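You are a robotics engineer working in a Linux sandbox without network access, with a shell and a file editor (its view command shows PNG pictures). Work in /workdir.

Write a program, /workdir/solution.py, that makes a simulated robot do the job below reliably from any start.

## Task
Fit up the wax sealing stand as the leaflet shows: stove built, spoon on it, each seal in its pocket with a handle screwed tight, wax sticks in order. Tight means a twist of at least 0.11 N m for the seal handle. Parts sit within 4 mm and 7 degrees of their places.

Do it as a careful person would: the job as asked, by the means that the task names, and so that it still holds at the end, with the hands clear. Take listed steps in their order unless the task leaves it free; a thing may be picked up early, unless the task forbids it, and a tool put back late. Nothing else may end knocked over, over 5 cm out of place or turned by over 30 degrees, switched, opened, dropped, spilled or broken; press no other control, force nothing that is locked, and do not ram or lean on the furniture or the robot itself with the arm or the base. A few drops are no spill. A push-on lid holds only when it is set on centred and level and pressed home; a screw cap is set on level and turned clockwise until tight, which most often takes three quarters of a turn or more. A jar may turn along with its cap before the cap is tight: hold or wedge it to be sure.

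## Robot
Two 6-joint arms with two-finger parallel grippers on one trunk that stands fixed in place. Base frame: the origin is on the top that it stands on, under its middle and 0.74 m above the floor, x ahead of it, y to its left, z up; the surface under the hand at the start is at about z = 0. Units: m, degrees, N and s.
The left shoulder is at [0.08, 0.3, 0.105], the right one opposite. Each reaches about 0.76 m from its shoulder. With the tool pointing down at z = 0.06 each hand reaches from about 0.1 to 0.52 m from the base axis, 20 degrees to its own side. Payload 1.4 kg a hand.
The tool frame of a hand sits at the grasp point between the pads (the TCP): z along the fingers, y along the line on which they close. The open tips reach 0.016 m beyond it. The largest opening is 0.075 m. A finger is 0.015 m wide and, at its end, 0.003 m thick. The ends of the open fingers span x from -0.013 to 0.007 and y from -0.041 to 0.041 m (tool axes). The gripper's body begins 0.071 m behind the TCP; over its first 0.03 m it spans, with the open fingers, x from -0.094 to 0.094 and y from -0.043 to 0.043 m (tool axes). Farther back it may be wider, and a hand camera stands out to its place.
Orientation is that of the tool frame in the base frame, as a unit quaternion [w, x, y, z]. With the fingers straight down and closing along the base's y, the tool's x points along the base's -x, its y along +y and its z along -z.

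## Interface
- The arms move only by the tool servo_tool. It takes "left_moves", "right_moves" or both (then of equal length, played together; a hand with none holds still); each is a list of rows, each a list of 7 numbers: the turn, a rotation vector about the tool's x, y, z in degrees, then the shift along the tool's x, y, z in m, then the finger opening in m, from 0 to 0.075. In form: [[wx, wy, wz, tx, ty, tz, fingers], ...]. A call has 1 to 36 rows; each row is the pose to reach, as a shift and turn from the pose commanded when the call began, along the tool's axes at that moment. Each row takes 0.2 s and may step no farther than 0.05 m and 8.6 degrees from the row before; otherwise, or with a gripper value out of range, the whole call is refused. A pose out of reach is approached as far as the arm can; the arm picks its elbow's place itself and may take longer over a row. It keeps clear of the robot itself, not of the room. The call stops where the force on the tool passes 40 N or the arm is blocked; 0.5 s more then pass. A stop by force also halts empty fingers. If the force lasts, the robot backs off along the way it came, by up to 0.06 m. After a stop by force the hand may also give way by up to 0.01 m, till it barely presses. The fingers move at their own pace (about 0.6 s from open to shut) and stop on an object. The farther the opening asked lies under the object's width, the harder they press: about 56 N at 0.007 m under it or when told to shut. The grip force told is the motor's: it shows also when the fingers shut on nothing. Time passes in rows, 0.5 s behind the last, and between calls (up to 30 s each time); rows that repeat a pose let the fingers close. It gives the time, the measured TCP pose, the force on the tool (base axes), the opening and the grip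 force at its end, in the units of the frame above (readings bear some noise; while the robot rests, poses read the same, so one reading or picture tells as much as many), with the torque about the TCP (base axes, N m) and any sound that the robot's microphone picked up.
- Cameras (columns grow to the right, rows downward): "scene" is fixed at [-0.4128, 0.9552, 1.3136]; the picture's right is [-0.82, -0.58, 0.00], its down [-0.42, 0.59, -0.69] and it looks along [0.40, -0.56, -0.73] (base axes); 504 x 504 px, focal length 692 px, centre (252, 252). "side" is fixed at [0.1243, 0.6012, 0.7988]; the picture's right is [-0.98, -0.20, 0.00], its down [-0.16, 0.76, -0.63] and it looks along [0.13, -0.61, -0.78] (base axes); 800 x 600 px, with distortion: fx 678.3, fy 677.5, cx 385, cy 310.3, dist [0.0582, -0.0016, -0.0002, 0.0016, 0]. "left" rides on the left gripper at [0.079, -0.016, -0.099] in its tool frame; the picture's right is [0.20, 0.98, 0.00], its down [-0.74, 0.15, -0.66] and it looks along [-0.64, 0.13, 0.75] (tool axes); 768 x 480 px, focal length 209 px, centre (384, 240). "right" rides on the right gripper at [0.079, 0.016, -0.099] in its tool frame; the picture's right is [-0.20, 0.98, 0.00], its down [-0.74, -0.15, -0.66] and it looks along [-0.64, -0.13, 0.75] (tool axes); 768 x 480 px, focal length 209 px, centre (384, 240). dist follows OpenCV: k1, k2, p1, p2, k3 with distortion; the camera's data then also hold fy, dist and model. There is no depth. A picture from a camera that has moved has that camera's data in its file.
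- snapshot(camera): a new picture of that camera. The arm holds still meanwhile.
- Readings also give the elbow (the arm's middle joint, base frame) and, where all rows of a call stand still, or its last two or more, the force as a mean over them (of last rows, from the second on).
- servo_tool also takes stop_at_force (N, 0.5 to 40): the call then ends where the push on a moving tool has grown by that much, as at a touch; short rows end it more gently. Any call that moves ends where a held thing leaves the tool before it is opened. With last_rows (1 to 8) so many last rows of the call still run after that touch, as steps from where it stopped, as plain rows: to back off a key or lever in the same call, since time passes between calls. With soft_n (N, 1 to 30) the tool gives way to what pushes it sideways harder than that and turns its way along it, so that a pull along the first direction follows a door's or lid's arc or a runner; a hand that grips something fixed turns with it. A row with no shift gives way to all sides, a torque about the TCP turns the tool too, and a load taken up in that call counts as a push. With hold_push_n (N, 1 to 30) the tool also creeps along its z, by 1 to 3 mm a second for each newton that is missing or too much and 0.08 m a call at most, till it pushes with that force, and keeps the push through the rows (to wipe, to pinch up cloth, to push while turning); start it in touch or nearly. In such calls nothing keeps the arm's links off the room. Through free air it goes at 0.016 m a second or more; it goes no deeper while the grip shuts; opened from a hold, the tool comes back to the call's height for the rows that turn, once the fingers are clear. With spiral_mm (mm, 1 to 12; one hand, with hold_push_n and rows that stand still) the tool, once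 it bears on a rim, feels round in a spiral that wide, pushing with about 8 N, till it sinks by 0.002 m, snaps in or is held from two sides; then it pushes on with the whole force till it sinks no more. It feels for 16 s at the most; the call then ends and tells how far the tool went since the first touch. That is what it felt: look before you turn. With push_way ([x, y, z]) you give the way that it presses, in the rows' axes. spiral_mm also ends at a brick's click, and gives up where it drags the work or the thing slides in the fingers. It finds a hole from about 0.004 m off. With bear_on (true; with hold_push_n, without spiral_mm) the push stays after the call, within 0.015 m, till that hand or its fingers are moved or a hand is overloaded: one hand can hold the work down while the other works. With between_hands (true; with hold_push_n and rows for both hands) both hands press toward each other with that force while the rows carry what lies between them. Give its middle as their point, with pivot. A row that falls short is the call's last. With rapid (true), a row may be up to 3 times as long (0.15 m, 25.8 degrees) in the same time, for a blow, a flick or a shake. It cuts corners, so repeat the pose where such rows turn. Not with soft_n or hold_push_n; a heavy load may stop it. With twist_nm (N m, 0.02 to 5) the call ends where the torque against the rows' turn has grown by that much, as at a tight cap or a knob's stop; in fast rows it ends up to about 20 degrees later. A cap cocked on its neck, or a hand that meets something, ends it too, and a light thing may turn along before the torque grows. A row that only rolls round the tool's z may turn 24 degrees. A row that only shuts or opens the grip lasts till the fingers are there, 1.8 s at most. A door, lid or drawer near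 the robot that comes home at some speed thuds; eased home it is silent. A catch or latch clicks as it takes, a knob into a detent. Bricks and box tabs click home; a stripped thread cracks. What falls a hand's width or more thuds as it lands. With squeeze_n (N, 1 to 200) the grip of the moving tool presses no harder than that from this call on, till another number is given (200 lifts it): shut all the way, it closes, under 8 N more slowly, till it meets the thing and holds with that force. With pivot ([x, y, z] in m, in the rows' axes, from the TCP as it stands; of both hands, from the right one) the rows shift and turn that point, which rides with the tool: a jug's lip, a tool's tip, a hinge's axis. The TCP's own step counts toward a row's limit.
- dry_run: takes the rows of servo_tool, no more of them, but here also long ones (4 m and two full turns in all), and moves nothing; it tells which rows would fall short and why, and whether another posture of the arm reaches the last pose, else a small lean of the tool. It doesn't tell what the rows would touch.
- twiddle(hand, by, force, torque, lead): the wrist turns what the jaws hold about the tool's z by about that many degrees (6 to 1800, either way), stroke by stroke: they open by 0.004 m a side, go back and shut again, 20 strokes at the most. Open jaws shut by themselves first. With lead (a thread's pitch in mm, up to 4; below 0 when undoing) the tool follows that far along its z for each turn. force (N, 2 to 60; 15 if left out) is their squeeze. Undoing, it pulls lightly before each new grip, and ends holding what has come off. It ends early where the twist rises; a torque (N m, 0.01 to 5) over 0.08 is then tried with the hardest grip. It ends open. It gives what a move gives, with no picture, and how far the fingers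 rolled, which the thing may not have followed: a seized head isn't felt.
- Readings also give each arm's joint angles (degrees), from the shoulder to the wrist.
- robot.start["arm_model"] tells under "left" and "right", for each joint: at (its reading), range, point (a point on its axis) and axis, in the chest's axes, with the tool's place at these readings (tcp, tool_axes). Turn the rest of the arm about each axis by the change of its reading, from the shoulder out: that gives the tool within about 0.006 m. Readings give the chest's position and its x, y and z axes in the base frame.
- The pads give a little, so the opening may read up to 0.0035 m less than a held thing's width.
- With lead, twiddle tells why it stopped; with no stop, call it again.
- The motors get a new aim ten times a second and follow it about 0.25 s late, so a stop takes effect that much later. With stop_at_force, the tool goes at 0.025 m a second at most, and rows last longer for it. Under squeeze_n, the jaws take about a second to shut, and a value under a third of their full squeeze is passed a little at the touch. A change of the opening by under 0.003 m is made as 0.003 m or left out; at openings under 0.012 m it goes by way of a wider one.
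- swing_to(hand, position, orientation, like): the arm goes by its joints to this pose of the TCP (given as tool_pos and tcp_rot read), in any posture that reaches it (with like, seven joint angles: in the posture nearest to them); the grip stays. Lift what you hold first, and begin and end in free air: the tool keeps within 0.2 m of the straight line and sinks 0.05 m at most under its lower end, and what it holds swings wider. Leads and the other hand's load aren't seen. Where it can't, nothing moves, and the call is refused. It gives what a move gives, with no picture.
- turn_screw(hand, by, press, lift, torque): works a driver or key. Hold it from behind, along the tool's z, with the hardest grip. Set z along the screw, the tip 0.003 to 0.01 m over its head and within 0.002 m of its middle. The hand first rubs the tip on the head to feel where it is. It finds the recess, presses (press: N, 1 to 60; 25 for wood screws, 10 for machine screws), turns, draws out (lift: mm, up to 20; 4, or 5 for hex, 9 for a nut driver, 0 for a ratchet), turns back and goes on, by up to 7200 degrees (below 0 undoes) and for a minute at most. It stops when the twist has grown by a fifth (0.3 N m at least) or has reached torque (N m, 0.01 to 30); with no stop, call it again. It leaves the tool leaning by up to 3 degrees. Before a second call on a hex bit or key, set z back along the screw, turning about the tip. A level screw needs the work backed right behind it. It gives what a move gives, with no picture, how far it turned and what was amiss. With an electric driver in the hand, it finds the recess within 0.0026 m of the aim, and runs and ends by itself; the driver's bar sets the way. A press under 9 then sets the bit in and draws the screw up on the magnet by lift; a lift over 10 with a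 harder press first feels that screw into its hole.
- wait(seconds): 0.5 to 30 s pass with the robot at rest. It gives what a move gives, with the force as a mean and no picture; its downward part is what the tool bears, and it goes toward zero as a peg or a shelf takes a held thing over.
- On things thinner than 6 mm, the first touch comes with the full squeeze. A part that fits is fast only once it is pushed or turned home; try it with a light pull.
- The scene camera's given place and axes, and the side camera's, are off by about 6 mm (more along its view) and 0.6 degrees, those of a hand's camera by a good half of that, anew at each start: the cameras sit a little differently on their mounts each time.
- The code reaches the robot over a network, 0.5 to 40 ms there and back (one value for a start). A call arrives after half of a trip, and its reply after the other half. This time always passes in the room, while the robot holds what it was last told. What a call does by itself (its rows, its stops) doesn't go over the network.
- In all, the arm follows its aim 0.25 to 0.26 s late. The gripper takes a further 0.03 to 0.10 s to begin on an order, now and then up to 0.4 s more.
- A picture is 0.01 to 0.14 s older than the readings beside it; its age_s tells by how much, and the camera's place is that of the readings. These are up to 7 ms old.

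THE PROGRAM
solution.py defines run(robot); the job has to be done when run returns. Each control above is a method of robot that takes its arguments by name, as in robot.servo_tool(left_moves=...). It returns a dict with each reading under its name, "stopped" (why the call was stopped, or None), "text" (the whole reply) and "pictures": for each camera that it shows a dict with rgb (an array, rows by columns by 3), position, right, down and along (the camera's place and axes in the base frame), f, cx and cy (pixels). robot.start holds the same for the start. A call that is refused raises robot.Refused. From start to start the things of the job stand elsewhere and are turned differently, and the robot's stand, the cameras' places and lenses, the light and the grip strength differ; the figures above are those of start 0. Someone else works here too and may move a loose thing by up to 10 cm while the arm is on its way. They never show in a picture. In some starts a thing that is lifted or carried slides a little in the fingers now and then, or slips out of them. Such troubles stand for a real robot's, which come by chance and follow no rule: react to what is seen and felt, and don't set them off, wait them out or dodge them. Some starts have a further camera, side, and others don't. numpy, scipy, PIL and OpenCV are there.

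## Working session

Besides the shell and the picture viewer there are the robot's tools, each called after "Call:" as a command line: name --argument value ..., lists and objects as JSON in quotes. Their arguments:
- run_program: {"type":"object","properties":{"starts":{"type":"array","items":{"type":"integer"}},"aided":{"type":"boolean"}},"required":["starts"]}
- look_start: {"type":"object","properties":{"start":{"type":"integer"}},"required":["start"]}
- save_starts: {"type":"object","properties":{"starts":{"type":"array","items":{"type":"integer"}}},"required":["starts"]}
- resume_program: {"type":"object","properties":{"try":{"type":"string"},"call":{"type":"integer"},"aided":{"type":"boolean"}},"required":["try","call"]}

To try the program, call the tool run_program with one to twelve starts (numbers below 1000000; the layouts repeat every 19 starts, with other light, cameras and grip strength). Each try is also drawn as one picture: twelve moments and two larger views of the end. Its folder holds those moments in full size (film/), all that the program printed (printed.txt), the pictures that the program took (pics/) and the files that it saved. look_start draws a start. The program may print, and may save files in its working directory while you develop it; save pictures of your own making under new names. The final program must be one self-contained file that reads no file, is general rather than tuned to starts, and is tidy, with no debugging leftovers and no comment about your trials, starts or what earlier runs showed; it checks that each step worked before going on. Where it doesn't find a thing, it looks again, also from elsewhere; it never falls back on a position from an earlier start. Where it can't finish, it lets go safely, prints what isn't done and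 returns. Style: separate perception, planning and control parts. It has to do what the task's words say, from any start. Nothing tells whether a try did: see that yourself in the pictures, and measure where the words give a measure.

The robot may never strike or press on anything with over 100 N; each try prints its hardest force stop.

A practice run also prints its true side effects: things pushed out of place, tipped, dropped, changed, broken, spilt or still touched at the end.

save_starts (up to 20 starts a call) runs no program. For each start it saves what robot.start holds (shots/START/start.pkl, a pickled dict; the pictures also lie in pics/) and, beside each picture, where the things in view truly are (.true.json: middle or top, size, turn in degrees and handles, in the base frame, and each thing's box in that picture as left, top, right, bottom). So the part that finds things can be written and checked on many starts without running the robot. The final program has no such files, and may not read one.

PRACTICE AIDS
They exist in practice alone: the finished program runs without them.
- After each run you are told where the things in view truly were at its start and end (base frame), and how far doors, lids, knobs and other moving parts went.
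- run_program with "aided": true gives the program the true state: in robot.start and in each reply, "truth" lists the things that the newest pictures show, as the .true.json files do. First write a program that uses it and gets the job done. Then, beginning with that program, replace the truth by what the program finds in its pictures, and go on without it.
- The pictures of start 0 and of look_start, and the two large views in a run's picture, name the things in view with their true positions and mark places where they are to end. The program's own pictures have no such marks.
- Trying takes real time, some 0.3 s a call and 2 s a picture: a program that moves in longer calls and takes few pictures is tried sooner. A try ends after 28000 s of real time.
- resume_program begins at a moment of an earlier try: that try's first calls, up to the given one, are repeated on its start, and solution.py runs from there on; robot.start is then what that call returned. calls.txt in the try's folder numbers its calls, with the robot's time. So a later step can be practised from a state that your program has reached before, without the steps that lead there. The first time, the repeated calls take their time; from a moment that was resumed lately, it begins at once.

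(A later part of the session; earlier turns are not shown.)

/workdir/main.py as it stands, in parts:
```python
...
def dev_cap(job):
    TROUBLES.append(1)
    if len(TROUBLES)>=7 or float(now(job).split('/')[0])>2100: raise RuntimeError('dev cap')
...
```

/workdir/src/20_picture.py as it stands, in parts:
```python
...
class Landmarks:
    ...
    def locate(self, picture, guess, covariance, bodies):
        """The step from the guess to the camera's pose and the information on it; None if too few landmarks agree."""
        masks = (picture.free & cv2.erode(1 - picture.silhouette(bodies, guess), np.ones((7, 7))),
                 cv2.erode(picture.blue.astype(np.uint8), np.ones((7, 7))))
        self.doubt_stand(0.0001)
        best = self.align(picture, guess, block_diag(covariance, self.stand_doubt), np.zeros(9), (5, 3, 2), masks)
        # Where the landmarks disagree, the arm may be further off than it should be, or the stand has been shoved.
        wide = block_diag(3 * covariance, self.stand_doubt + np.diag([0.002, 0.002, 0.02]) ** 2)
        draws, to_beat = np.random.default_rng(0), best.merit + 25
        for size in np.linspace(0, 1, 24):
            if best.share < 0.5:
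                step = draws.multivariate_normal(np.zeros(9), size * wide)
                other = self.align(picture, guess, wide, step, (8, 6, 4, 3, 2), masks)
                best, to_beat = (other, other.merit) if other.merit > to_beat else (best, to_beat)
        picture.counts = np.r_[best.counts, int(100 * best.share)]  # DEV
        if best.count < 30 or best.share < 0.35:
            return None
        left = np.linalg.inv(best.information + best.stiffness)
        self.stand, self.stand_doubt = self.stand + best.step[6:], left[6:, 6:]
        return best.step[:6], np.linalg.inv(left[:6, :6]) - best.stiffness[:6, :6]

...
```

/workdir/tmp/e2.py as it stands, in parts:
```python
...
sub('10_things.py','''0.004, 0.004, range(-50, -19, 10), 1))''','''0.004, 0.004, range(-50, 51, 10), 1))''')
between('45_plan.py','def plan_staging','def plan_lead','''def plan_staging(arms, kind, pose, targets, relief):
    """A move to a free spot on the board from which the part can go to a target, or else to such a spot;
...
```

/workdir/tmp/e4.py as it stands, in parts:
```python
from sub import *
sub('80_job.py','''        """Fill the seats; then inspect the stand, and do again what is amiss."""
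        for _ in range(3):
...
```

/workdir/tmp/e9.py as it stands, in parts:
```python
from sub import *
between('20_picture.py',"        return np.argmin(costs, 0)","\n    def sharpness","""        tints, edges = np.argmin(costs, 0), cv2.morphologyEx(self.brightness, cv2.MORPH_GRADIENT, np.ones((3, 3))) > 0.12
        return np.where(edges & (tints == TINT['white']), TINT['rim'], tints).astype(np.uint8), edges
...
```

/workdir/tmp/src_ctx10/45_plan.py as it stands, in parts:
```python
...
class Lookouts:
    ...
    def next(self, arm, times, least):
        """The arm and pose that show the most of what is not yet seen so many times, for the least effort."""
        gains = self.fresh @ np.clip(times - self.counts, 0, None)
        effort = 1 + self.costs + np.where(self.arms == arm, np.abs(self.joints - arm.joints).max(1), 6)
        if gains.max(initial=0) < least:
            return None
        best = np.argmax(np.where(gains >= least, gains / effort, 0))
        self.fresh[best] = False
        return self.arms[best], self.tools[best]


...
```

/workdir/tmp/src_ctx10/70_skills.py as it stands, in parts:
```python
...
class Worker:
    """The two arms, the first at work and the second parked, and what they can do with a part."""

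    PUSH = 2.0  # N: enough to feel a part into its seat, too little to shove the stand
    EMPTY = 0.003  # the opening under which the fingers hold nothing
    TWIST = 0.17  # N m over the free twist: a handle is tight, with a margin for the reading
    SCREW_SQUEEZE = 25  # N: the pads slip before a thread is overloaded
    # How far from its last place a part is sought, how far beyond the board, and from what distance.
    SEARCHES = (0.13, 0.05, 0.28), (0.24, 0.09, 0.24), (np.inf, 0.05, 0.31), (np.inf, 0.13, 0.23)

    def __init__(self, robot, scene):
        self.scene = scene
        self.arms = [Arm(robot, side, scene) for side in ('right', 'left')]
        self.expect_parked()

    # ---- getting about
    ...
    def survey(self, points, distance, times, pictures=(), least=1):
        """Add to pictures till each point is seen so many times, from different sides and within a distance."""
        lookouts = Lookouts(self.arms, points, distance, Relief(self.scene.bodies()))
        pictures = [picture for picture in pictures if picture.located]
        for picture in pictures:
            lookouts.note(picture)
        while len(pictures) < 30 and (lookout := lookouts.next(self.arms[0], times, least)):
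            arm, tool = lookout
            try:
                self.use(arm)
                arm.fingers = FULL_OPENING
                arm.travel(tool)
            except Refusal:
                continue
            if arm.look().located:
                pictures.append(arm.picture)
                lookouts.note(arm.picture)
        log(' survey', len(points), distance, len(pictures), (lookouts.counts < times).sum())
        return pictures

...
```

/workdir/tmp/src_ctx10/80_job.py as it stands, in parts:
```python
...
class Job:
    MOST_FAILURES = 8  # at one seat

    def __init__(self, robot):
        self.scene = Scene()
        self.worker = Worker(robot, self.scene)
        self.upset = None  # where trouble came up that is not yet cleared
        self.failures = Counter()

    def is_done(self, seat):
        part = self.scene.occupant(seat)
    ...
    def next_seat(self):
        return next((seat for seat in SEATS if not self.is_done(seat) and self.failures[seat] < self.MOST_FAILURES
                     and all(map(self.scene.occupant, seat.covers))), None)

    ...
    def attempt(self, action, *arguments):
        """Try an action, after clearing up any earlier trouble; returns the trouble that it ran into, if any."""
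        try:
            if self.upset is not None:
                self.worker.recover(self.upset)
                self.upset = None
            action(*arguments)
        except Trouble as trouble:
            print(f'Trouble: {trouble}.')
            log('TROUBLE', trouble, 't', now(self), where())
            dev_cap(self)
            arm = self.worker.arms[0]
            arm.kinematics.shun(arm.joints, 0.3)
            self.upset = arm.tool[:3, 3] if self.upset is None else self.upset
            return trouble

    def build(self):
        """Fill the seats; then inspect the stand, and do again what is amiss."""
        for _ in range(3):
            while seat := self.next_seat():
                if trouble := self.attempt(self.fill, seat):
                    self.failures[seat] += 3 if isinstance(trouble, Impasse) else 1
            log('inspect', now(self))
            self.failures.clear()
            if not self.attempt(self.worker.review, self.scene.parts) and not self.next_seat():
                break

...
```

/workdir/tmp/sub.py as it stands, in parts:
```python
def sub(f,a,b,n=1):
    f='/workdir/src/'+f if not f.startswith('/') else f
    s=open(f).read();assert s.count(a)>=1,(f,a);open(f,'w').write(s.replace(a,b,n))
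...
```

```bash
cd /workdir; cat > tmp/e.py <<'E'
from sub import *
sub('20_picture.py',"best.share < 0.5:","best.share < 0.58:")
sub('70_skills.py',"""        while len(pictures) < 30 and (lookout := lookouts.next(self.arms[0], times, least)):
            arm, tool = lookout
""","""        for _ in range(self.MOST_PICTURES - len(pictures)):
            arm, tool = lookouts.next(self.arms[0], times, least)
            if arm is None:
                break
""")
sub('70_skills.py',"""    # How far from its last place""","""    MOST_PICTURES = 32  # in one survey
    # How far from its last place""")
sub('45_plan.py',"""        if gains.max(initial=0) < least:
            return None
""","""        if gains.max(initial=0) < least:
            return None, None
""")
sub('80_job.py',"    MOST_FAILURES = 8  # at one seat\n","    MOST_FAILURES, MOST_TROUBLES = 8, 30  # at one seat in a round, and in all\n")
sub('80_job.py',"        self.failures = Counter()\n","        self.failures, self.troubles = Counter(), 0\n")
sub('80_job.py',"            while seat := self.next_seat():\n","            while self.troubles < self.MOST_TROUBLES and (seat := self.next_seat()):\n")
sub('80_job.py',"            dev_cap(self)\n","            dev_cap(self)\n            self.troubles += 1\n")
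E
cd tmp && ../py e.py && cd .. && ./build.sh; grep -n "TROUBLE" runs/023*/my.txt | grep -v 1014 | cut -c1-200; cat src/45_plan.py | sed -n 1,219p
```

```text
runs/023_start1011/my.txt:56:TROUBLE injected drop t 154/82 attempt:2347 fill:2337 place:2223 insert:17
runs/023_start1011/my.txt:141:TROUBLE the hand does not get to the stove leg t 306/192 attempt:2347 fill:2336 pick:2058
runs/023_start1011/my.txt:155:TROUBLE the hand does not get to the stove leg t 328/207 attempt:2347 fill:2336 pick:2058
runs/023_start1011/my.txt:169:TROUBLE the hand does not get to the stove leg t 351/223 attempt:2347 fill:2336 pick:2058
runs/023_start1011/my.txt:183:TROUBLE the hand does not get to the stove leg t 373/238 attempt:2347 fill:2336 pick:2058
runs/023_start1011/my.txt:238:TROUBLE injected drop t 478/309 attempt:2347 fill:2337 place:2223 insert:17
runs/023_start1011/my.txt:309:TROUBLE injected drop t 643/421 attempt:2347 fill:2337 place:2223 insert:17
runs/023_start1011/my.txt:342:TROUBLE injected drop t 704/470 attempt:2347 fill:2337 place:2223 insert:17
runs/023_start1011/my.txt:400:TROUBLE the seal handle is not where it was t 994/594 attempt:2347 fill:2336 pick:2052
runs/023_start1011/my.txt:407:TROUBLE the seal handle is not where it was t 1021/605 attempt:2347 fill:2336 pick:2052
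runs/023_start1012/my.txt:68:TROUBLE injected drop t 149/62 attempt:2347 fill:2337 place:2223 insert:17
runs/023_start1012/my.txt:178:TROUBLE injected drop t 353/222 attempt:2347 fill:2337 place:2223 insert:17
runs/023_start1012/my.txt:299:TROUBLE stopped in row 26 (right hand): the held thing left the tool; the commanded pose is now the measured one t 738/437 attempt:2347 fill:2337 place:2223 insert:18 ins
runs/023_start1012/my.txt:401:TROUBLE injected drop t 1275/676 attempt:2347 fill:2337 place:2223 insert:17
runs/023_start1012/my.txt:435:TROUBLE injected drop t 1350/727 attempt:2347 fill:2337 place:2223 insert:17
runs/023_start1013/my.txt:49:TROUBLE injected drop t 162/77 attempt:2347 fill:2337 place:2223 insert:17
runs/023_start1013/my.txt:162:TROUBLE injected drop t 364/231 attempt:2347 fill:2337 place:2223 insert:17
runs/023_start1013/my.txt:207:TROUBLE the seal handle is not where it was t 459/298 attempt:2347 fill:2336 pick:2052
runs/023_start1013/my.txt:224:TROUBLE injected drop t 497/319 attempt:2347 fill:2337 place:2223 insert:17
runs/023_start1013/my.txt:401:TROUBLE injected drop t 1311/700 attempt:2347 fill:2337 place:2223 insert:17
runs/023_start1013/my.txt:431:TROUBLE the green wax stick does not sit in its place t 1367/740 attempt:2347 fill:2337 place:2231
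runs/023_start38/my.txt:123:TROUBLE the stove plate is not where it was t 350/187 attempt:2347 fill:2336 pick:2052
runs/023_start38/my.txt:320:TROUBLE the melting spoon is not where it was t 1188/592 attempt:2347 fill:2336 pick:2052
runs/023_start39/my.txt:130:TROUBLE stopped in row 5 (right hand): the held thing left the tool; the commanded pose is now the measured one t 305/191 attempt:2347 fill:2337 place:2223 insert:2188 trav
runs/023_start39/my.txt:195:TROUBLE the seal handle is not where it was t 414/274 attempt:2347 fill:2336 pick:2052
runs/023_start39/my.txt:213:TROUBLE stopped in row 5 (right hand): the held thing left the tool; the commanded pose is now the measured one t 453/299 attempt:2347 fill:2337 place:2223 insert:2188 trav
runs/023_start40/my.txt:34:TROUBLE stopped in row 10 (left hand): the held thing left the tool; the commanded pose is now the measured one t 140/52 attempt:2347 fill:2337 place:2223 insert:2188 travel
runs/023_start40/my.txt:35:TROUBLE the tea light has slipped out t 147/56 attempt:2345 recover:2167 free_hands:2160 set_down:2136 regard:2081
runs/023_start40/my.txt:206:TROUBLE stopped in row 6 (right hand): the held thing left the tool; the commanded pose is now the measured one t 473/292 attempt:2347 fill:2336 pick:2069 line:1894 _follow
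runs/023_start40/my.txt:380:TROUBLE the red wax stick does not go in t 1431/725 attempt:2347 fill:2337 place:2223 insert:2218
class Relief:
    """The height of everything over the table, widened by a series of margins."""

    CORNER, SIZE = np.array([-0.6, -0.7]), np.array([1000, 1400])  # a pixel is a millimetre
    MARGINS = np.array([0, 1, 2, 3, 4, 6, 9, 13, 20])

    def __init__(self, bodies):
        pieces = [carry(pose, solid.rings[k:k + 2].reshape(-1, 3)) for shape, pose in bodies
                  for solid in shape.solids for k in range(len(solid.rings) - 1)]
        heights = np.zeros(self.SIZE, np.float32)
        for piece in sorted(pieces, key=lambda piece: piece[:, 2].max()):
            hull = cv2.convexHull((16000 * (piece[:, :2] - self.CORNER)[:, ::-1]).astype(np.int32))
            cv2.fillConvexPoly(heights, hull, float(piece[:, 2].max()), shift=4)
        layers = []
        for margin in range(self.MARGINS[-1] + 1):
            if margin in self.MARGINS:
                layers.append(heights)
            brush = cv2.getStructuringElement(cv2.MORPH_RECT if margin % 2 else cv2.MORPH_CROSS, (3, 3))
            heights = cv2.dilate(heights, brush)
        self.layers = np.stack(layers, -1)

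    def clearance(self, points, drop=0.0):
        """How far each set of points, lowered by drop, is sideways from whatever is higher; negative inside things."""
        index = np.clip((1000 * (points[..., :2] - self.CORNER)).round().astype(int), 0, self.SIZE - 1)
        free = self.layers[index[..., 0], index[..., 1]] <= points[..., 2:] - drop
        return 1e-3 * np.r_[-1, self.MARGINS][free.all(-2).sum(-1)]

    def tightness(self, tools, links, openings, drop=0.0, wanted=0.0):
        """How hemmed in the hand is: 0 with room to spare, 1 in touch."""
        fingers = np.concatenate([on_finger(FINGER, side, 0) + side * np.multiply.outer(openings, Y / 2)[..., None, :]
                                  for side in (-1, 1)], -2)
        fingers = carry(tools, fingers)
        tips = np.tile(FINGER[:, 2] > -0.005, 2)
        groups = [(fingers[:, tips], -0.0005, 0.006), (fingers[:, ~tips], 0.0, 0.009),
                  (carry(tools, HAND), 0.006, 0.02), (carry(links, WRIST), 0.01, 0.02)]
        grazing = 0.4 * (self.clearance(fingers[:, tips], drop + 0.003) < 0)
        return np.max([grazing] + [1 - self.clearance(points, low + drop) / max(room, wanted)
                                   for points, low, room in groups], 0)


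def backed(tools, distance):
    """Tool poses drawn back upward, in the plane of the pads."""
    closing = tools[..., :3, 1]
    return shifted(tools, distance * unit(Z - closing * closing[..., 2:]))


def rate(arm, tools, openings, relief, drop=0.0):
    """The cost of each tool pose for an arm; infinite where it is out of reach or too tight."""
    shape, tools = tools.shape[:-2], tools.reshape(-1, 4, 4)
    openings = np.broadcast_to(openings, shape).ravel()
    joints, links = arm.calibration.joints_for(tools)
    costs = np.full(len(tools), np.inf)
    for chunk in np.array_split(np.flatnonzero(arm.kinematics.room(joints) > rad(3)), len(tools) // 500 + 1):
        tightness = relief.tightness(tools[chunk], links[chunk], openings[chunk], drop)
        strain = arm.kinematics.strain(joints[chunk])
        costs[chunk] = np.where((tightness < 0.7) & (strain < 4), 4 * tightness ** 2 + strain, np.inf)
    return costs.reshape(shape)


def joint_steps(start, end):
    count = int(np.abs((end - start) / rad([4, 4, 4, 6, 6, 7])).max()) + 1
    return np.linspace(start, end, count + 1)[1:]


def plan_route(arm, goal, opening, relief):
    """A path of joint vectors to a goal: up, across and down, high enough to pass over everything."""
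    kinematics = arm.kinematics
    lowest = carry(arm.load.pose, arm.load.part.kind.shape.corners) if arm.load else [0.016 * Z]

    def cost(start, end, crossing):
        joints = np.linspace(start, end, 2 * len(joint_steps(start, end)) + 1)
        if kinematics.room(joints).min() < min(0, kinematics.room(arm.joints)):
            return np.inf
        tools = arm.calibration.predict(joints, 0)
        links, corners = arm.calibration.joints_for(tools)[1], carry(tools, lowest)
        total = 0.015 * len(joints) + 0.3 * kinematics.crowding(joints).sum()
        for drop, wanted, weight in [(0.0, 0.006, 20), (0.02, 0.02, 2)][:1 + crossing]:
            tightness = relief.tightness(tools, links, opening, drop, wanted)
            total += weight * np.sum(np.maximum(tightness, 1 - relief.clearance(corners, drop) / wanted) ** 4)
        far = np.linalg.norm(tools[0, :2, 3] - tools[-1, :2, 3]) > 0.03
        return total + crossing * far * 100 * np.clip(STAND_TOP + 0.01 - corners[..., 2].min(-1), 0, None).sum()

    lifts = [(0, 0)] + [(rise, pull * rise) for rise in (0.025, 0.05, 0.09, 0.14) for pull in (0, 0.6)]
    ups, downs = ([(cost(end, top, False), top) for top in (kinematics.lifted(end, *lift) for lift in lifts)
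                   if np.isfinite(top).all()] for end in (arm.joints, goal))
    best, path = np.inf, None
    pairs = sorted(itertools.product(ups, downs), key=lambda pair: pair[0][0] + pair[1][0])
    for (rising, up), (sinking, down) in pairs:
        total = rising + sinking + cost(up, down, True) if rising + sinking < best else np.inf
        if total < best:
            best, path = total, np.vstack([joint_steps(arm.joints, up), joint_steps(up, down), joint_steps(down, goal)])
    if path is None:
        raise Refusal('there is no free way for the arm')
    if best > 8: log('   route cost %.1f' % best)
    return path


HOVER, FINGER_ROOM = 0.03, 0.006


@dataclass
class Plan:
    cost: float
    arm: 'Arm'
    grasp: np.ndarray   # the tool's pose in the part
    width: float
    room: float         # beside each finger on the way in
    target: np.ndarray  # the part's pose at the end


def rate_grasps(arm, tools, widths, relief, room=FINGER_ROOM, hover=HOVER):
    """The cost of gripping or letting go at tool poses, with the way in from above."""
    above = arm.calibration.joints_for(backed(tools, hover))[0]
    usable = (arm.kinematics.room(above) > rad(2)) & (np.abs(tools[..., 2, 1]) < 0.7)
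    costs = np.where(usable, 3 * tools[..., 2, 1] ** 2, np.inf)
    costs[usable] += rate(arm, tools[usable], np.broadcast_to(widths, usable.shape)[usable] + 2 * room, relief)
    costs[np.isfinite(costs)] += arm.kinematics.strain(above[np.isfinite(costs)])
    return costs


def plan_move(arms, kind, pose, targets, relief):
    """The best arm, grasp and target to take a part from its pose to one of the targets; None if there is none."""
    plans = []
    for arm, (room, cost) in itertools.product(arms, [(FINGER_ROOM, 0), (FINGER_ROOM / 2, 1.5)]):
        taking = rate_grasps(arm, pose @ kind.grasps.tools, kind.grasps.widths, relief, room) + kind.grasps.costs + cost
        usable = taking < min([plan.cost for plan in plans], default=np.inf)
        grasps = kind.grasps[usable]
        costs = taking[usable] + rate_grasps(arm, targets[:, None] @ grasps.tools, grasps.widths, relief)
        if np.isfinite(costs).any():
            target, k = np.unravel_index(costs.argmin(), costs.shape)
            plans.append(Plan(costs.min(), arm, grasps.tools[k], grasps.widths[k], room, targets[target]))
    return min(plans, key=lambda plan: plan.cost, default=None)


def free_places(kind, rests, relief):
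    """Poses on free spots of the board, for a part that rests in one of some ways."""
    spots = frame([(x, y, BOARD_TOP) for x in np.arange(-0.18, 0.07, 0.04) for y in np.arange(-0.34, 0.35, 0.04)])
    places = (spots[:, None, None] @ turns(12)[:, None] @ rests).reshape(-1, 4, 4)
    corners = carry(places, kind.shape.corners) * [1, 1, 0]
    on_board = ((corners[..., :2] < BOARD[0]) & (corners[..., :2] > BOARD[2])).all((1, 2))
    return places[on_board & (relief.clearance(corners + 0.012 * Z) >= 0.02)]


def plan_aside(arm, relief):
    """A pose near by at which the held part can be put down, resting as usual if it can."""
    kind, grasp = arm.load.part.kind, inv(arm.load.pose)
    for rest in kind.rests:
        upward = (rest @ kind.symmetry @ grasp)[:, 2]
        places = free_places(kind, rest @ kind.symmetry[[np.argmin(np.abs(upward[:, 1]) + upward[:, 2])]], relief)
        distances = np.linalg.norm((places - arm.held)[:, :2, 3], axis=1)
        costs = rate_grasps(arm, places @ grasp, arm.opening, relief) + 3 * distances
        if np.isfinite(costs).any():
            return places[costs.argmin()]
    raise Trouble(f'there is no place to put the {kind.name} down')


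def plan_staging(arms, kind, pose, targets, relief):
    """A move to a free spot on the board from which the part can go to a target, or else to such a spot;
    None if there is none."""
    for rest in kind.rests:
        spots = free_places(kind, rest, relief)
        onward, upward = np.full(len(spots), np.inf), kind.grasps[(rest @ kind.grasps.tools)[:, 2, 2] < -0.5]
        for arm in arms:
            setting = rate_grasps(arm, targets[:, None] @ upward.tools, upward.widths, relief).min(0)
            grasps, setting = upward[np.isfinite(setting)], setting[np.isfinite(setting)]
            taking = rate_grasps(arm, spots[:, None] @ grasps.tools, grasps.widths, relief)
            onward = np.minimum(onward, (taking + setting + grasps.costs).min(1, initial=np.inf))
        places = spots[np.argsort(onward)[:np.isfinite(onward).sum()], None] @ kind.symmetry
        for count in (20, 100, 500) if len(places) else ():
            if plan := plan_move(arms, kind, pose, places[:count].reshape(-1, 4, 4), relief):
                return plan
        targets = np.concatenate([targets, *places[:500:10]])
    return None


def plan_lead(arm, seat, target, relief):
    """The direction in which the held part is best slid into its seat."""
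    leads = carry(frame(rotation=(arm.scene.stand @ seat.pose)[:3, :3]), spin(Z, rad(seat.leads))[:, :, 0])
    tools = np.array([feeling_pose(target, seat, lead, 0, 0, 1) for lead in leads]) @ inv(arm.load.pose)
    costs = rate(arm, np.stack([tools, shifted(tools, 0.012 * Z)]), arm.opening, relief).sum(0)
    return leads[np.argsort(costs)[:max(1, np.isfinite(costs).sum())]]


def feeling_pose(target, seat, lead, ahead, height, lean):
    """The part's pose at the mouth of its seat: ahead along the lead, at a height, and at a share of its tilt."""
    mouth = target[:3, 3] + (seat.depth + height) * Z + ahead * lead
    return frame(mouth, rot(np.cross(Z, lead) * seat.tilt * lean) @ target[:3, :3])


def camera_stations(arm):
    """Tool poses all over an arm's side of the table."""
    grid = itertools.product(rad(np.arange(-90, 91, 15)), np.arange(0.12, 0.45, 0.06), (0.06, 0.1, 0.15),
                             rad(np.arange(-100, 101, 25)), rad([-15, 0, 15, 30]))
    azimuths, radii, heights, rolls, pitches = np.transpose(list(grid))
    places = np.c_[arm.calibration.state[:2] + radii[:, None] * spin(Z, azimuths)[:, :2, 0], heights]
    return tool_pose(places, azimuths, pitches) @ frame(rotation=spin(Z, rolls))


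def plan_side_views(arm, holder, relief):
    """Tool poses from which an arm sees the part in the holder's hand along the closing line, the best first."""
    kind = holder.load.part.kind
    tools, middle = camera_stations(arm), carry(holder.held, kind.middle / 2)
    eyes, pixels = carry(tools, arm.mount[:3, 3]), arm.blank.project(middle[None], tools @ arm.mount)[:, 0]
    balls = HAND_BALLS[HAND_BALLS[:, 3] > 0.01]
    hidden = (off_line(carry(holder.tool, balls[:, :3]), middle, eyes[:, None]) < balls[:, 3] + 0.01).any(1)
    merits = np.abs(unit(eyes - middle) @ holder.tool[:3, 1]) / np.linalg.norm(eyes - middle, axis=1)
    in_view = arm.blank.within(cv2.erode(arm.blank.free, np.ones((91, 91)), borderValue=0), pixels)
    # Seen edge-on, a roll one way looks like a roll the other way.
    edge_on = (kind.roller is not None) & (unit(eyes - middle) @ holder.held[:3, 2] < 0.3)
    usable = (merits > 1.5) & ~hidden & ~edge_on & in_view
    tools, eyes, merits = tools[usable], eyes[usable], merits[usable]
    for shape, place in holder.scene.screens(holder.held, [holder.load.part]):
        feet = np.broadcast_to((inv(place) @ holder.held)[:3, 3], eyes.shape)
        merits[shape.crosses(feet, carry(inv(place), eyes))] /= 3
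    merits -= 0.5 * rate(arm, tools, FULL_OPENING, relief, 0.025)
    merits[~(arm.kinematics.elbow_room(arm.calibration.joints_for(tools)[0]) > 0.02)] = -np.inf
    return tools[np.argsort(-merits)[:np.isfinite(merits).sum()]]
```

```bash
cd /workdir; sed -n 118,200p runs/023_start1011/my.txt | cut -c1-170; echo; sed -n 345,384p runs/023_start40/my.txt | cut -c1-170; echo; sed -n 412,436p runs/023_start1013/my.txt | cut -c1-170; sed -n 388,412p runs/023_start1011/my.txt | cut -c1-170
```

```text
 survey 1 0.24 2 0
 survey 32 0.28 3 0
      stove leg [-174.  293.   13.] [-1.   0.3 -0. ] 148 0.49 0.72 False
      stove leg [-174.  292.   13.] [-0.5  0.8 -0. ] 150 0.49 0.75 False
      stove leg [-174.  292.   13.] [-0.3  1.  -0. ] 148 0.50 0.76 False
      stove leg [-182.  306.   13.] [-0.9  0.4  0. ] 115 0.34 0.45 False
      stove leg [-161.  276.   13.] [-0.9  0.5 -0. ] 176 0.24 0.05 False
      stove leg [-189.  340.   13.] [-0.4  0.9 -0. ] 81 0.25 -0.11 False
      stove leg [-187.  319.   44.] [-0.  0.  1.] 83 0.28 0.13 False
      stove leg [-182.  309.   44.] [-0.   0.2  1. ] 85 0.32 0.18 False
      stove leg [-167.  286.   44.] [0. 0. 1.] 134 0.10 -0.25 False
 seek 0.13 [('stove leg', array([-174.,  292.,   13.]), '(-174 293 13 y-150 t90)')]
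stove leg left 2.89 [[21.0, 21.0, 125.0, 67.0, 113.0, -28.0], [31.0, -2.0, 134.0, -3.0, 90.0, 5.0]] t 289/181
    track stove leg -0.1 0.0 0.0 | 0.0 0.0 0.1 39 0.73
  pick 0.03 0.5 -0.4 1.9 | 0.5 -0.5 0.4 [ 0  0  9 58 91]
    track stove leg -0.1 0.1 0.0 | 0.0 0.0 0.1 101 0.67
  pick 0.012 -0.0 -0.8 -2.3 | -0.1 0.5 -0.2 [ 0  0 16 62 85]
    track stove leg -0.1 0.1 0.0 | 0.0 0.0 0.0 155 0.65
  pick 0 1.0 -0.4 5.6 | -0.5 -0.2 0.1 [ 0  0 16 54 96]
    track stove leg -0.1 0.1 0.0 | 0.0 0.0 -0.0 209 0.64
  pick 0 1.1 -0.5 5.9 | -0.4 -0.1 0.1 [ 0  0 16 49 94]
    track stove leg -0.1 0.2 0.1 | 0.0 0.0 -0.1 220 0.62
  pick 0 1.4 -0.5 6.0 | -0.3 -0.2 0.2 [ 0  0 16 54 91]
TROUBLE the hand does not get to the stove leg t 306/192 attempt:2347 fill:2336 pick:2058
 survey 1 0.24 2 0
    track stove leg 0.1 0.1 0.0 | -0.0 -0.0 0.1 111 0.57
stove leg left 3.29 [[21.0, 21.0, 125.0, 67.0, 113.0, -28.0], [31.0, -2.0, 134.0, -3.0, 90.0, 5.0]] t 317/197
    track stove leg -0.1 -0.1 -0.0 | 0.0 0.0 0.1 37 0.72
  pick 0.03 2.3 -0.5 -1.2 | -0.1 -0.8 0.1 [ 0  0  9 58 86]
    track stove leg -0.1 -0.0 -0.0 | 0.0 0.0 0.1 84 0.70
  pick 0.012 1.0 0.1 -0.8 | 0.2 -0.4 -0.1 [ 0  0 15 61 88]
    track stove leg -0.2 -0.0 0.0 | 0.0 0.0 0.1 145 0.64
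  pick 0 -0.3 0.4 6.4 | 0.1 -0.3 -0.2 [ 0  0 16 60 89]
    track stove leg -0.1 0.1 0.0 | 0.0 0.0 -0.1 198 0.64
  pick 0 -0.1 0.8 6.1 | 0.0 -0.2 -0.2 [ 0  0 16 54 90]
    track stove leg -0.1 0.1 0.1 | 0.0 0.0 -0.1 218 0.62
  pick 0 0.0 0.5 6.2 | -0.1 -0.1 -0.1 [ 0  0 16 50 89]
TROUBLE the hand does not get to the stove leg t 328/207 attempt:2347 fill:2336 pick:2058
 survey 1 0.24 2 0
    track stove leg 0.0 0.2 0.1 | 0.0 0.0 0.1 106 0.71
stove leg left 3.68 [[21.0, 21.0, 125.0, 66.0, 113.0, -28.0], [31.0, -2.0, 134.0, -3.0, 90.0, 5.0]] t 339/212
    track stove leg -0.1 -0.1 -0.0 | 0.0 0.0 0.0 39 0.78
  pick 0.03 1.5 -0.1 -2.7 | -0.2 -0.3 -0.2 [ 0  0 11 58 94]
    track stove leg -0.1 0.0 0.0 | 0.0 0.0 -0.0 93 0.73
  pick 0.012 0.5 -0.1 -0.4 | 0.1 -0.1 0.1 [ 0  0 14 52 93]
    track stove leg -0.1 0.0 -0.0 | 0.0 0.0 -0.1 142 0.71
  pick 0 1.8 -0.8 6.2 | 0.1 -0.2 0.2 [ 0  0 16 44 97]
    track stove leg -0.1 0.0 -0.0 | 0.0 0.0 -0.1 190 0.69
  pick 0 2.0 -0.7 6.1 | 0.1 -0.2 0.1 [  0   0  16  44 105]
    track stove leg -0.1 0.0 -0.0 | 0.0 0.0 -0.1 199 0.65
  pick 0 2.0 -0.7 6.2 | -0.1 -0.1 0.1 [ 0  0 16 53 91]
TROUBLE the hand does not get to the stove leg t 351/223 attempt:2347 fill:2336 pick:2058
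 survey 1 0.24 2 0
    track stove leg -0.0 0.1 0.0 | -0.0 -0.0 0.2 110 0.54
stove leg left 4.08 [[21.0, 21.0, 125.0, 66.0, 113.0, -28.0], [31.0, -2.0, 134.0, -3.0, 90.0, 4.0]] t 362/228
    track stove leg -0.1 -0.1 -0.0 | -0.0 -0.0 0.1 41 0.75
  pick 0.03 2.4 -2.2 -1.2 | 0.1 -0.6 -0.1 [ 0  0 13 58 92]
    track stove leg -0.1 -0.1 -0.0 | -0.0 -0.0 0.1 102 0.68
  pick 0.012 -0.2 -0.1 -2.0 | -0.1 0.0 0.1 [ 0  0 15 57 92]
    track stove leg -0.1 -0.0 -0.0 | 0.0 0.0 -0.0 162 0.66
  pick 0 0.4 -0.4 6.2 | -0.2 0.1 0.1 [ 0  0 16 50 90]
    track stove leg -0.1 -0.0 -0.0 | 0.0 0.0 -0.0 222 0.64
  pick 0 0.5 -0.2 6.4 | -0.2 0.1 0.1 [ 0  0 16 49 94]
    track stove leg -0.0 0.0 -0.0 | 0.0 0.0 -0.2 238 0.61
  pick 0 0.6 -0.2 6.5 | -0.2 0.1 0.2 [ 0  0 16 49 95]
TROUBLE the hand does not get to the stove leg t 373/238 attempt:2347 fill:2336 pick:2058
 survey 1 0.24 2 0
    track stove leg -0.0 0.1 0.0 | 0.0 0.0 0.2 110 0.54
stove leg left 4.34 [[19.0, 12.0, 128.0, 62.0, 109.0, -33.0], [44.0, -0.0, 136.0, -8.0, 126.0, 30.0]] t 384/243
    track stove leg -0.2 -0.0 0.0 | -0.0 -0.0 0.1 49 0.66
  pick 0.03 0.7 -1.3 -1.3 | 0.2 -0.3 -0.1 [  0   0  19  66 109]
    track stove leg -0.2 0.0 -0.0 | -0.0 -0.0 0.1 101 0.68
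  pick 0.012 0.8 0.2 0.1 | -0.0 -0.2 -0.3 [  0   0  14  62 109]
    track stove leg -0.1 0.1 0.0 | 0.0 0.0 0.1 155 0.66
  pick 0 1.5 0.2 3.5 | 0.1 0.2 -0.2 [ 0  0 11 56 99]
    track stove leg -0.2 0.2 -0.0 | 0.0 0.0 0.0 210 0.67
  pick 0 0.7 0.7 3.5 | 0.4 0.1 -0.1 [ 0  0  9 59 98]
    track stove leg -0.1 0.2 -0.0 | 0.0 0.0 -0.1 216 0.67
  pick 0 0.2 1.4 3.5 | 0.6 0.1 -0.0 [  0   0  15  60 103]
  gripped 0.0067 0.008
   in hand 0.2 0.3 -0.2 | -0.2 0.2 0.1 25 0.67 0.70 0.4 0.0067  T(-0 -1 1 t90/90)
   in hand 1.0 0.2 -3.0 | -0.1 2.0 0.1 25 0.31 0.55 3.2 0.0067 DOUBT T(1 -0 1 t10/10)
   WITNESS 2 [  30. -196.  -86.] 0.6 0.1 -1.4 | -0.1 -0.2 0.0 81 0.36 0.52 T(-0 -0 1 t10/10)

    track melting spoon -0.7 -0.2 0.7 | -0.5 -0.0 0.2 330 0.79
  seated True (24 82 88 y-90 t0)
red wax stick left 0.88 [[-1.0, 2.0, 113.0, 34.0, 91.0, 2.0], [30.0, -2.0, 113.0, 41.0, 105.0, 30.0]] t 1266/637
    track red wax stick -0.0 0.1 -0.0 | -0.0 -0.0 -0.0 76 0.56
  pick 0.03 -0.9 -1.0 1.9 | 0.4 -0.3 -0.4 [ 0 13 67 24 79]
    track red wax stick -0.0 0.1 0.0 | -0.0 0.0 0.1 146 0.56
  pick 0.012 -0.1 -1.7 -0.8 | -0.1 0.0 -0.4 [ 0  6 73 27 80]
    track red wax stick -0.0 0.1 0.0 | -0.0 -0.0 0.3 207 0.57
  pick 0 1.2 -0.8 2.2 | 0.1 -0.2 -0.5 [ 0 16 73 18 86]
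    track red wax stick -0.0 0.0 0.0 | -0.0 -0.0 0.8 271 0.58
  pick 0 1.1 -1.0 0.5 | -0.1 -0.1 -0.5 [ 0 15 71 19 83]
  gripped 0.0101 0.011
   in hand 0.0 0.1 -0.0 | -0.0 -0.0 0.0 57 0.46 0.51 0.1 0.0099  T(-3 -1 12 t1/4)
   in hand 1.7 -0.3 2.8 | 0.2 -0.7 -0.1 76 0.46 0.54 3.6 0.0099 DOUBT T(-4 1 11 t9/13)
   WITNESS 2 [  20. -307.   -5.] -4.2 0.2 1.4 | -0.1 -4.7 0.1 150 0.37 0.61 T(-2 1 14 t12/13)
   in hand 0.2 0.2 -0.1 | -0.1 0.1 0.0 73 0.52 0.52 0.3 0.0099  T(-2 1 12 t10/10)
  hover 135.0 5.7 -1.0 8.9 | -0.6 -1.7 0.2 [ 36  32  83   4 107] [-0.1  0.1  0.1]
   in hand 0.2 0.1 -0.1 | -0.1 0.1 0.0 73 0.52 0.56 0.3 0.0099 DOUBT T(0 1 13 t8/7)
   WITNESS 2 [  71. -235.  -55.] 5.2 -0.4 1.3 | 0.2 0.5 -0.1 166 0.44 0.63 T(1 -1 10 t8/8)
   in hand 0.0 0.1 -0.0 | -0.1 0.0 0.0 78 0.55 0.55 0.1 0.0099  T(-2 -0 9 t8/9)
  hover 45.0 -2.6 -0.8 4.8 | -0.6 -0.0 -0.4 [ 25  27  84   6 140] [-0.1  0.1  0.2]
   in hand 4.8 -0.5 0.2 | 0.2 3.3 -0.2 81 0.49 0.61 5.0 0.0101 DOUBT T(-2 -1 9 t7/5)
   WITNESS 2 [  -7. -287.  -53.] -1.8 0.4 0.7 | -0.1 2.0 0.2 159 0.37 0.63 T(0 -4 9 t6/6)
   in hand 0.6 0.7 -0.3 | -0.3 0.4 0.2 75 0.27 0.27 0.9 0.0101  T(3 -2 9 t9/7)
  hover -135.0 3.3 -0.9 4.2 | -0.2 -0.8 0.0 [27 32 81  3 97] [-0.3  0.1 -0.5]
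   in hand 10.3 0.1 -3.8 | -0.1 6.5 0.0 79 0.35 0.62 11.1 0.0101 DOUBT T(3 -1 9 t8/7)
   WITNESS 2 [  -6. -290.  -58.] 5.7 0.8 -1.6 | -0.4 3.9 0.2 161 0.58 0.64 T(0 -2 7 t7/6)
   in hand 0.7 0.9 -0.5 | -0.4 0.5 0.2 77 0.31 0.31 1.3 0.0103  T(3 -1 7 t9/7)
  hover -135.0 2.6 2.4 3.6 | 0.8 -0.7 0.2 [31 30 85  5 88] [-0.2  0.1 -0.7]
   in hand 10.9 0.2 -7.1 | -0.1 8.2 0.1 80 0.23 0.58 13.1 0.0103 DOUBT T(3 -0 7 t7/4)
   WITNESS 2 [  22. -312.   -9.] 7.1 0.8 -2.6 | -0.4 5.0 0.2 162 0.22 0.60 T(0 -0 5 t5/4)
   in hand 0.5 0.8 -0.4 | -0.3 0.4 0.2 80 0.29 0.29 1.0 0.0103  T(3 -0 5 t8/4)
  hover 135.0 1.1 1.3 1.8 | 0.7 -0.1 0.2 [25 25 84  6 88] [-0.2  0.  -0.6]
   in hand 0.0 0.0 -0.0 | -0.0 0.0 0.0 80 0.08 0.08 0.0 0.0103  T(9 -1 4 t3/9)
  felt 9.7 -0.6 2.5 | -0.6 -3.2 0.6 [0.2 2.2 9. ] [-0.8 -0.1 -2.1]
TROUBLE the red wax stick does not go in t 1431/725 attempt:2347 fill:2337 place:2223 insert:2218
   in hand 16.2 0.4 -12.0 | -0.2 12.4 0.2 83 0.28 0.62 20.4 0.0103 DOUBT T(8 -5 3 t2/14)
 survey 1 0.24 2 0
 survey 34 0.28 4 0
      red wax stick [-87. 122.  34.] [-0.9  0.3  0.4] 389 0.78 0.77 False

  pick 0.012 2.0 0.3 2.1 | -0.1 0.1 0.0 [ 7  1 74 19 92]
    track green wax stick -0.1 -0.1 -0.0 | -0.0 -0.0 0.7 265 0.55
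  pick 0 -0.1 0.2 0.0 | -0.1 -0.1 -0.1 [16  9 73 24 95]
  gripped 0.0104 0.011
   in hand 0.1 0.2 -0.1 | -0.1 0.1 0.0 69 0.44 0.47 0.2 0.0104  T(-0 -1 -16 t1/1)
   in hand 0.3 0.2 -0.2 | -0.1 0.2 0.0 69 0.43 0.49 0.4 0.0104  T(-1 -2 -16 t8/9)
   in hand 0.4 0.3 -0.2 | -0.2 0.3 0.1 69 0.52 0.52 0.6 0.0104  T(-2 -1 -16 t8/8)
  hover 45.0 0.0 0.1 0.1 | -0.0 0.1 -0.1 [ 12  18  82   1 145] [-0.6  0.8  5.8]
   in hand 0.3 0.3 -0.1 | -0.1 0.2 0.1 52 0.53 0.53 0.4 0.0104  T(0 -0 -16 t1/1)
  felt -0.5 5.3 -10.5 | 1.4 0.2 0.4 [-0.1 -0.4  1. ] [-0.5  0.9  5.3]
   in hand 0.3 0.3 -0.2 | -0.1 0.2 0.1 46 0.54 0.54 0.4 0.0104  T(0 -0 -16 t1/1)
  down -1.3 4.4 -16.4 | 1.2 0.5 0.2 [-1.5  0.3  9.1] [-0.6  0.9  4.5]
   in hand 0.3 0.3 -0.2 | -0.1 0.2 0.1 46 0.58 0.58 0.5 0.0104  T(0 -0 -16 t1/1)
  down -1.7 4.7 -16.3 | 0.8 0.2 0.1 [0.7 0.1 8. ] [-0.7  0.9  4.4]
 survey 1 0.24 2 0
 survey 33 0.28 4 0
      green wax stick [-45.  75.  69.] [-0. -0.  1.] 261 0.37 0.64 False
      green wax stick [-47.  78.  84.] [-0.  0.  1.] 308 0.67 0.80 False
 seek 0.13 [('green wax stick', array([-47.,  78.,  84.]), '(-47 78 84 y-90 t0)')]
TROUBLE the green wax stick does not sit in its place t 1367/740 attempt:2347 fill:2337 place:2231
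 survey 3 0.24 2 0
    track red wax stick -0.0 -0.0 -0.1 | 0.1 -0.0 -0.4 103 0.68
    track green wax stick 0.0 0.0 0.0 | 0.0 0.0 0.2 151 0.62
    track melting spoon -0.4 0.1 -0.6 | 0.3 -0.1 0.1 288 0.71
green wax stick left 1.39 [[52.0, 12.0, 94.0, 57.0, 111.0, 49.0], [53.0, 13.0, 96.0, 53.0, 111.0, 48.0]] t 1377/745
   stroke 0.75 0.2 1.6 0.9 | -0.0 -0.0 0.1 0.0246 0.01 [-0.   0.2  1.5] (36 -40 88 y173 t1)
   stroke 1.12 1.5 1.0 -1.0 | 0.0 0.2 -0.0 0.0246 -0.03 [-0.1  0.1  1.4] (36 -40 88 y38 t0)
   stroke 1.50 -0.8 1.1 -1.4 | 0.4 0.1 -0.1 0.0246 -0.01 [-0.1  0.   1.1] (36 -40 87 y-96 t1)
   stroke 1.88 -1.5 0.4 0.5 | 0.0 -0.1 0.1 0.0246 -0.02 [-0.1 -0.   1.4] (36 -41 87 y129 t1)
   stroke 2.25 0.8 0.1 -0.4 | -0.2 -0.1 -0.0 0.0246 0.03 [-0.1 -0.   1.9] (36 -40 86 y-5 t1)
   stroke 2.62 0.7 -0.7 -1.5 | 0.2 0.2 0.0 0.0246 -0.03 [-0.1 -0.   2. ] (35 -40 86 y-140 t1)
   stroke 3.00 0.3 0.2 1.4 | 0.2 -0.0 0.0 0.0246 0.07 [-0.1 -0.   1.5] (36 -40 85 y86 t0)
   stroke 3.38 0.2 -0.2 -0.2 | -0.0 -0.1 -0.0 0.0246 0.04 [-0.1  0.   1.6] (36 -40 85 y-49 t0)
   stroke 3.75 -1.4 2.4 1.0 | 0.1 0.0 0.1 0.0246 0.17 [-0.1  0.1  1.3] (36 -40 85 y-144 t0)
    track seal handle -0.1 0.2 -0.2 | 0.3 -0.0 -0.0 241 0.64
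seal handle right 2.09 [[35.0, 21.0, 111.0, 63.0, 106.0, -49.0], [32.0, 0.0, 128.0, -11.0, 90.0, 1.0]] t 978/590
    track seal handle 0.0 -0.0 0.0 | -0.0 0.0 -0.0 99 0.15
TROUBLE the seal handle is not where it was t 994/594 attempt:2347 fill:2336 pick:2052
 survey 1 0.24 2 0
 survey 34 0.28 4 0
      seal handle [ -86. -280.   20.] [-0.9 -0.3  0.1] 409 0.61 0.84 True
 seek 0.13 [('seal handle', array([ -86., -280.,   20.]), '(-86 -280 20 y-20 t84)')]
seal handle right 2.75 [[-11.0, 44.0, 66.0, 71.0, 84.0, 57.0], [23.0, 3.0, 145.0, -49.0, 67.0, -4.0]] t 1012/603
    track seal handle -0.2 0.2 0.0 | -0.0 0.0 0.1 124 0.27
TROUBLE the seal handle is not where it was t 1021/605 attempt:2347 fill:2336 pick:2052
 survey 1 0.24 3 0
 survey 30 0.28 4 0
      seal handle [  77. -349.   20.] [-1.   0.   0.1] 372 0.65 0.81 True
 seek 0.13 [('seal handle', array([  77., -349.,   20.]), '(77 -349 20 y38 t84)')]
seal handle right 2.76 [[31.0, 1.0, 129.0, 40.0, 100.0, -51.0], [23.0, 3.0, 145.0, -49.0, 67.0, -4.0]] t 1035/615
```

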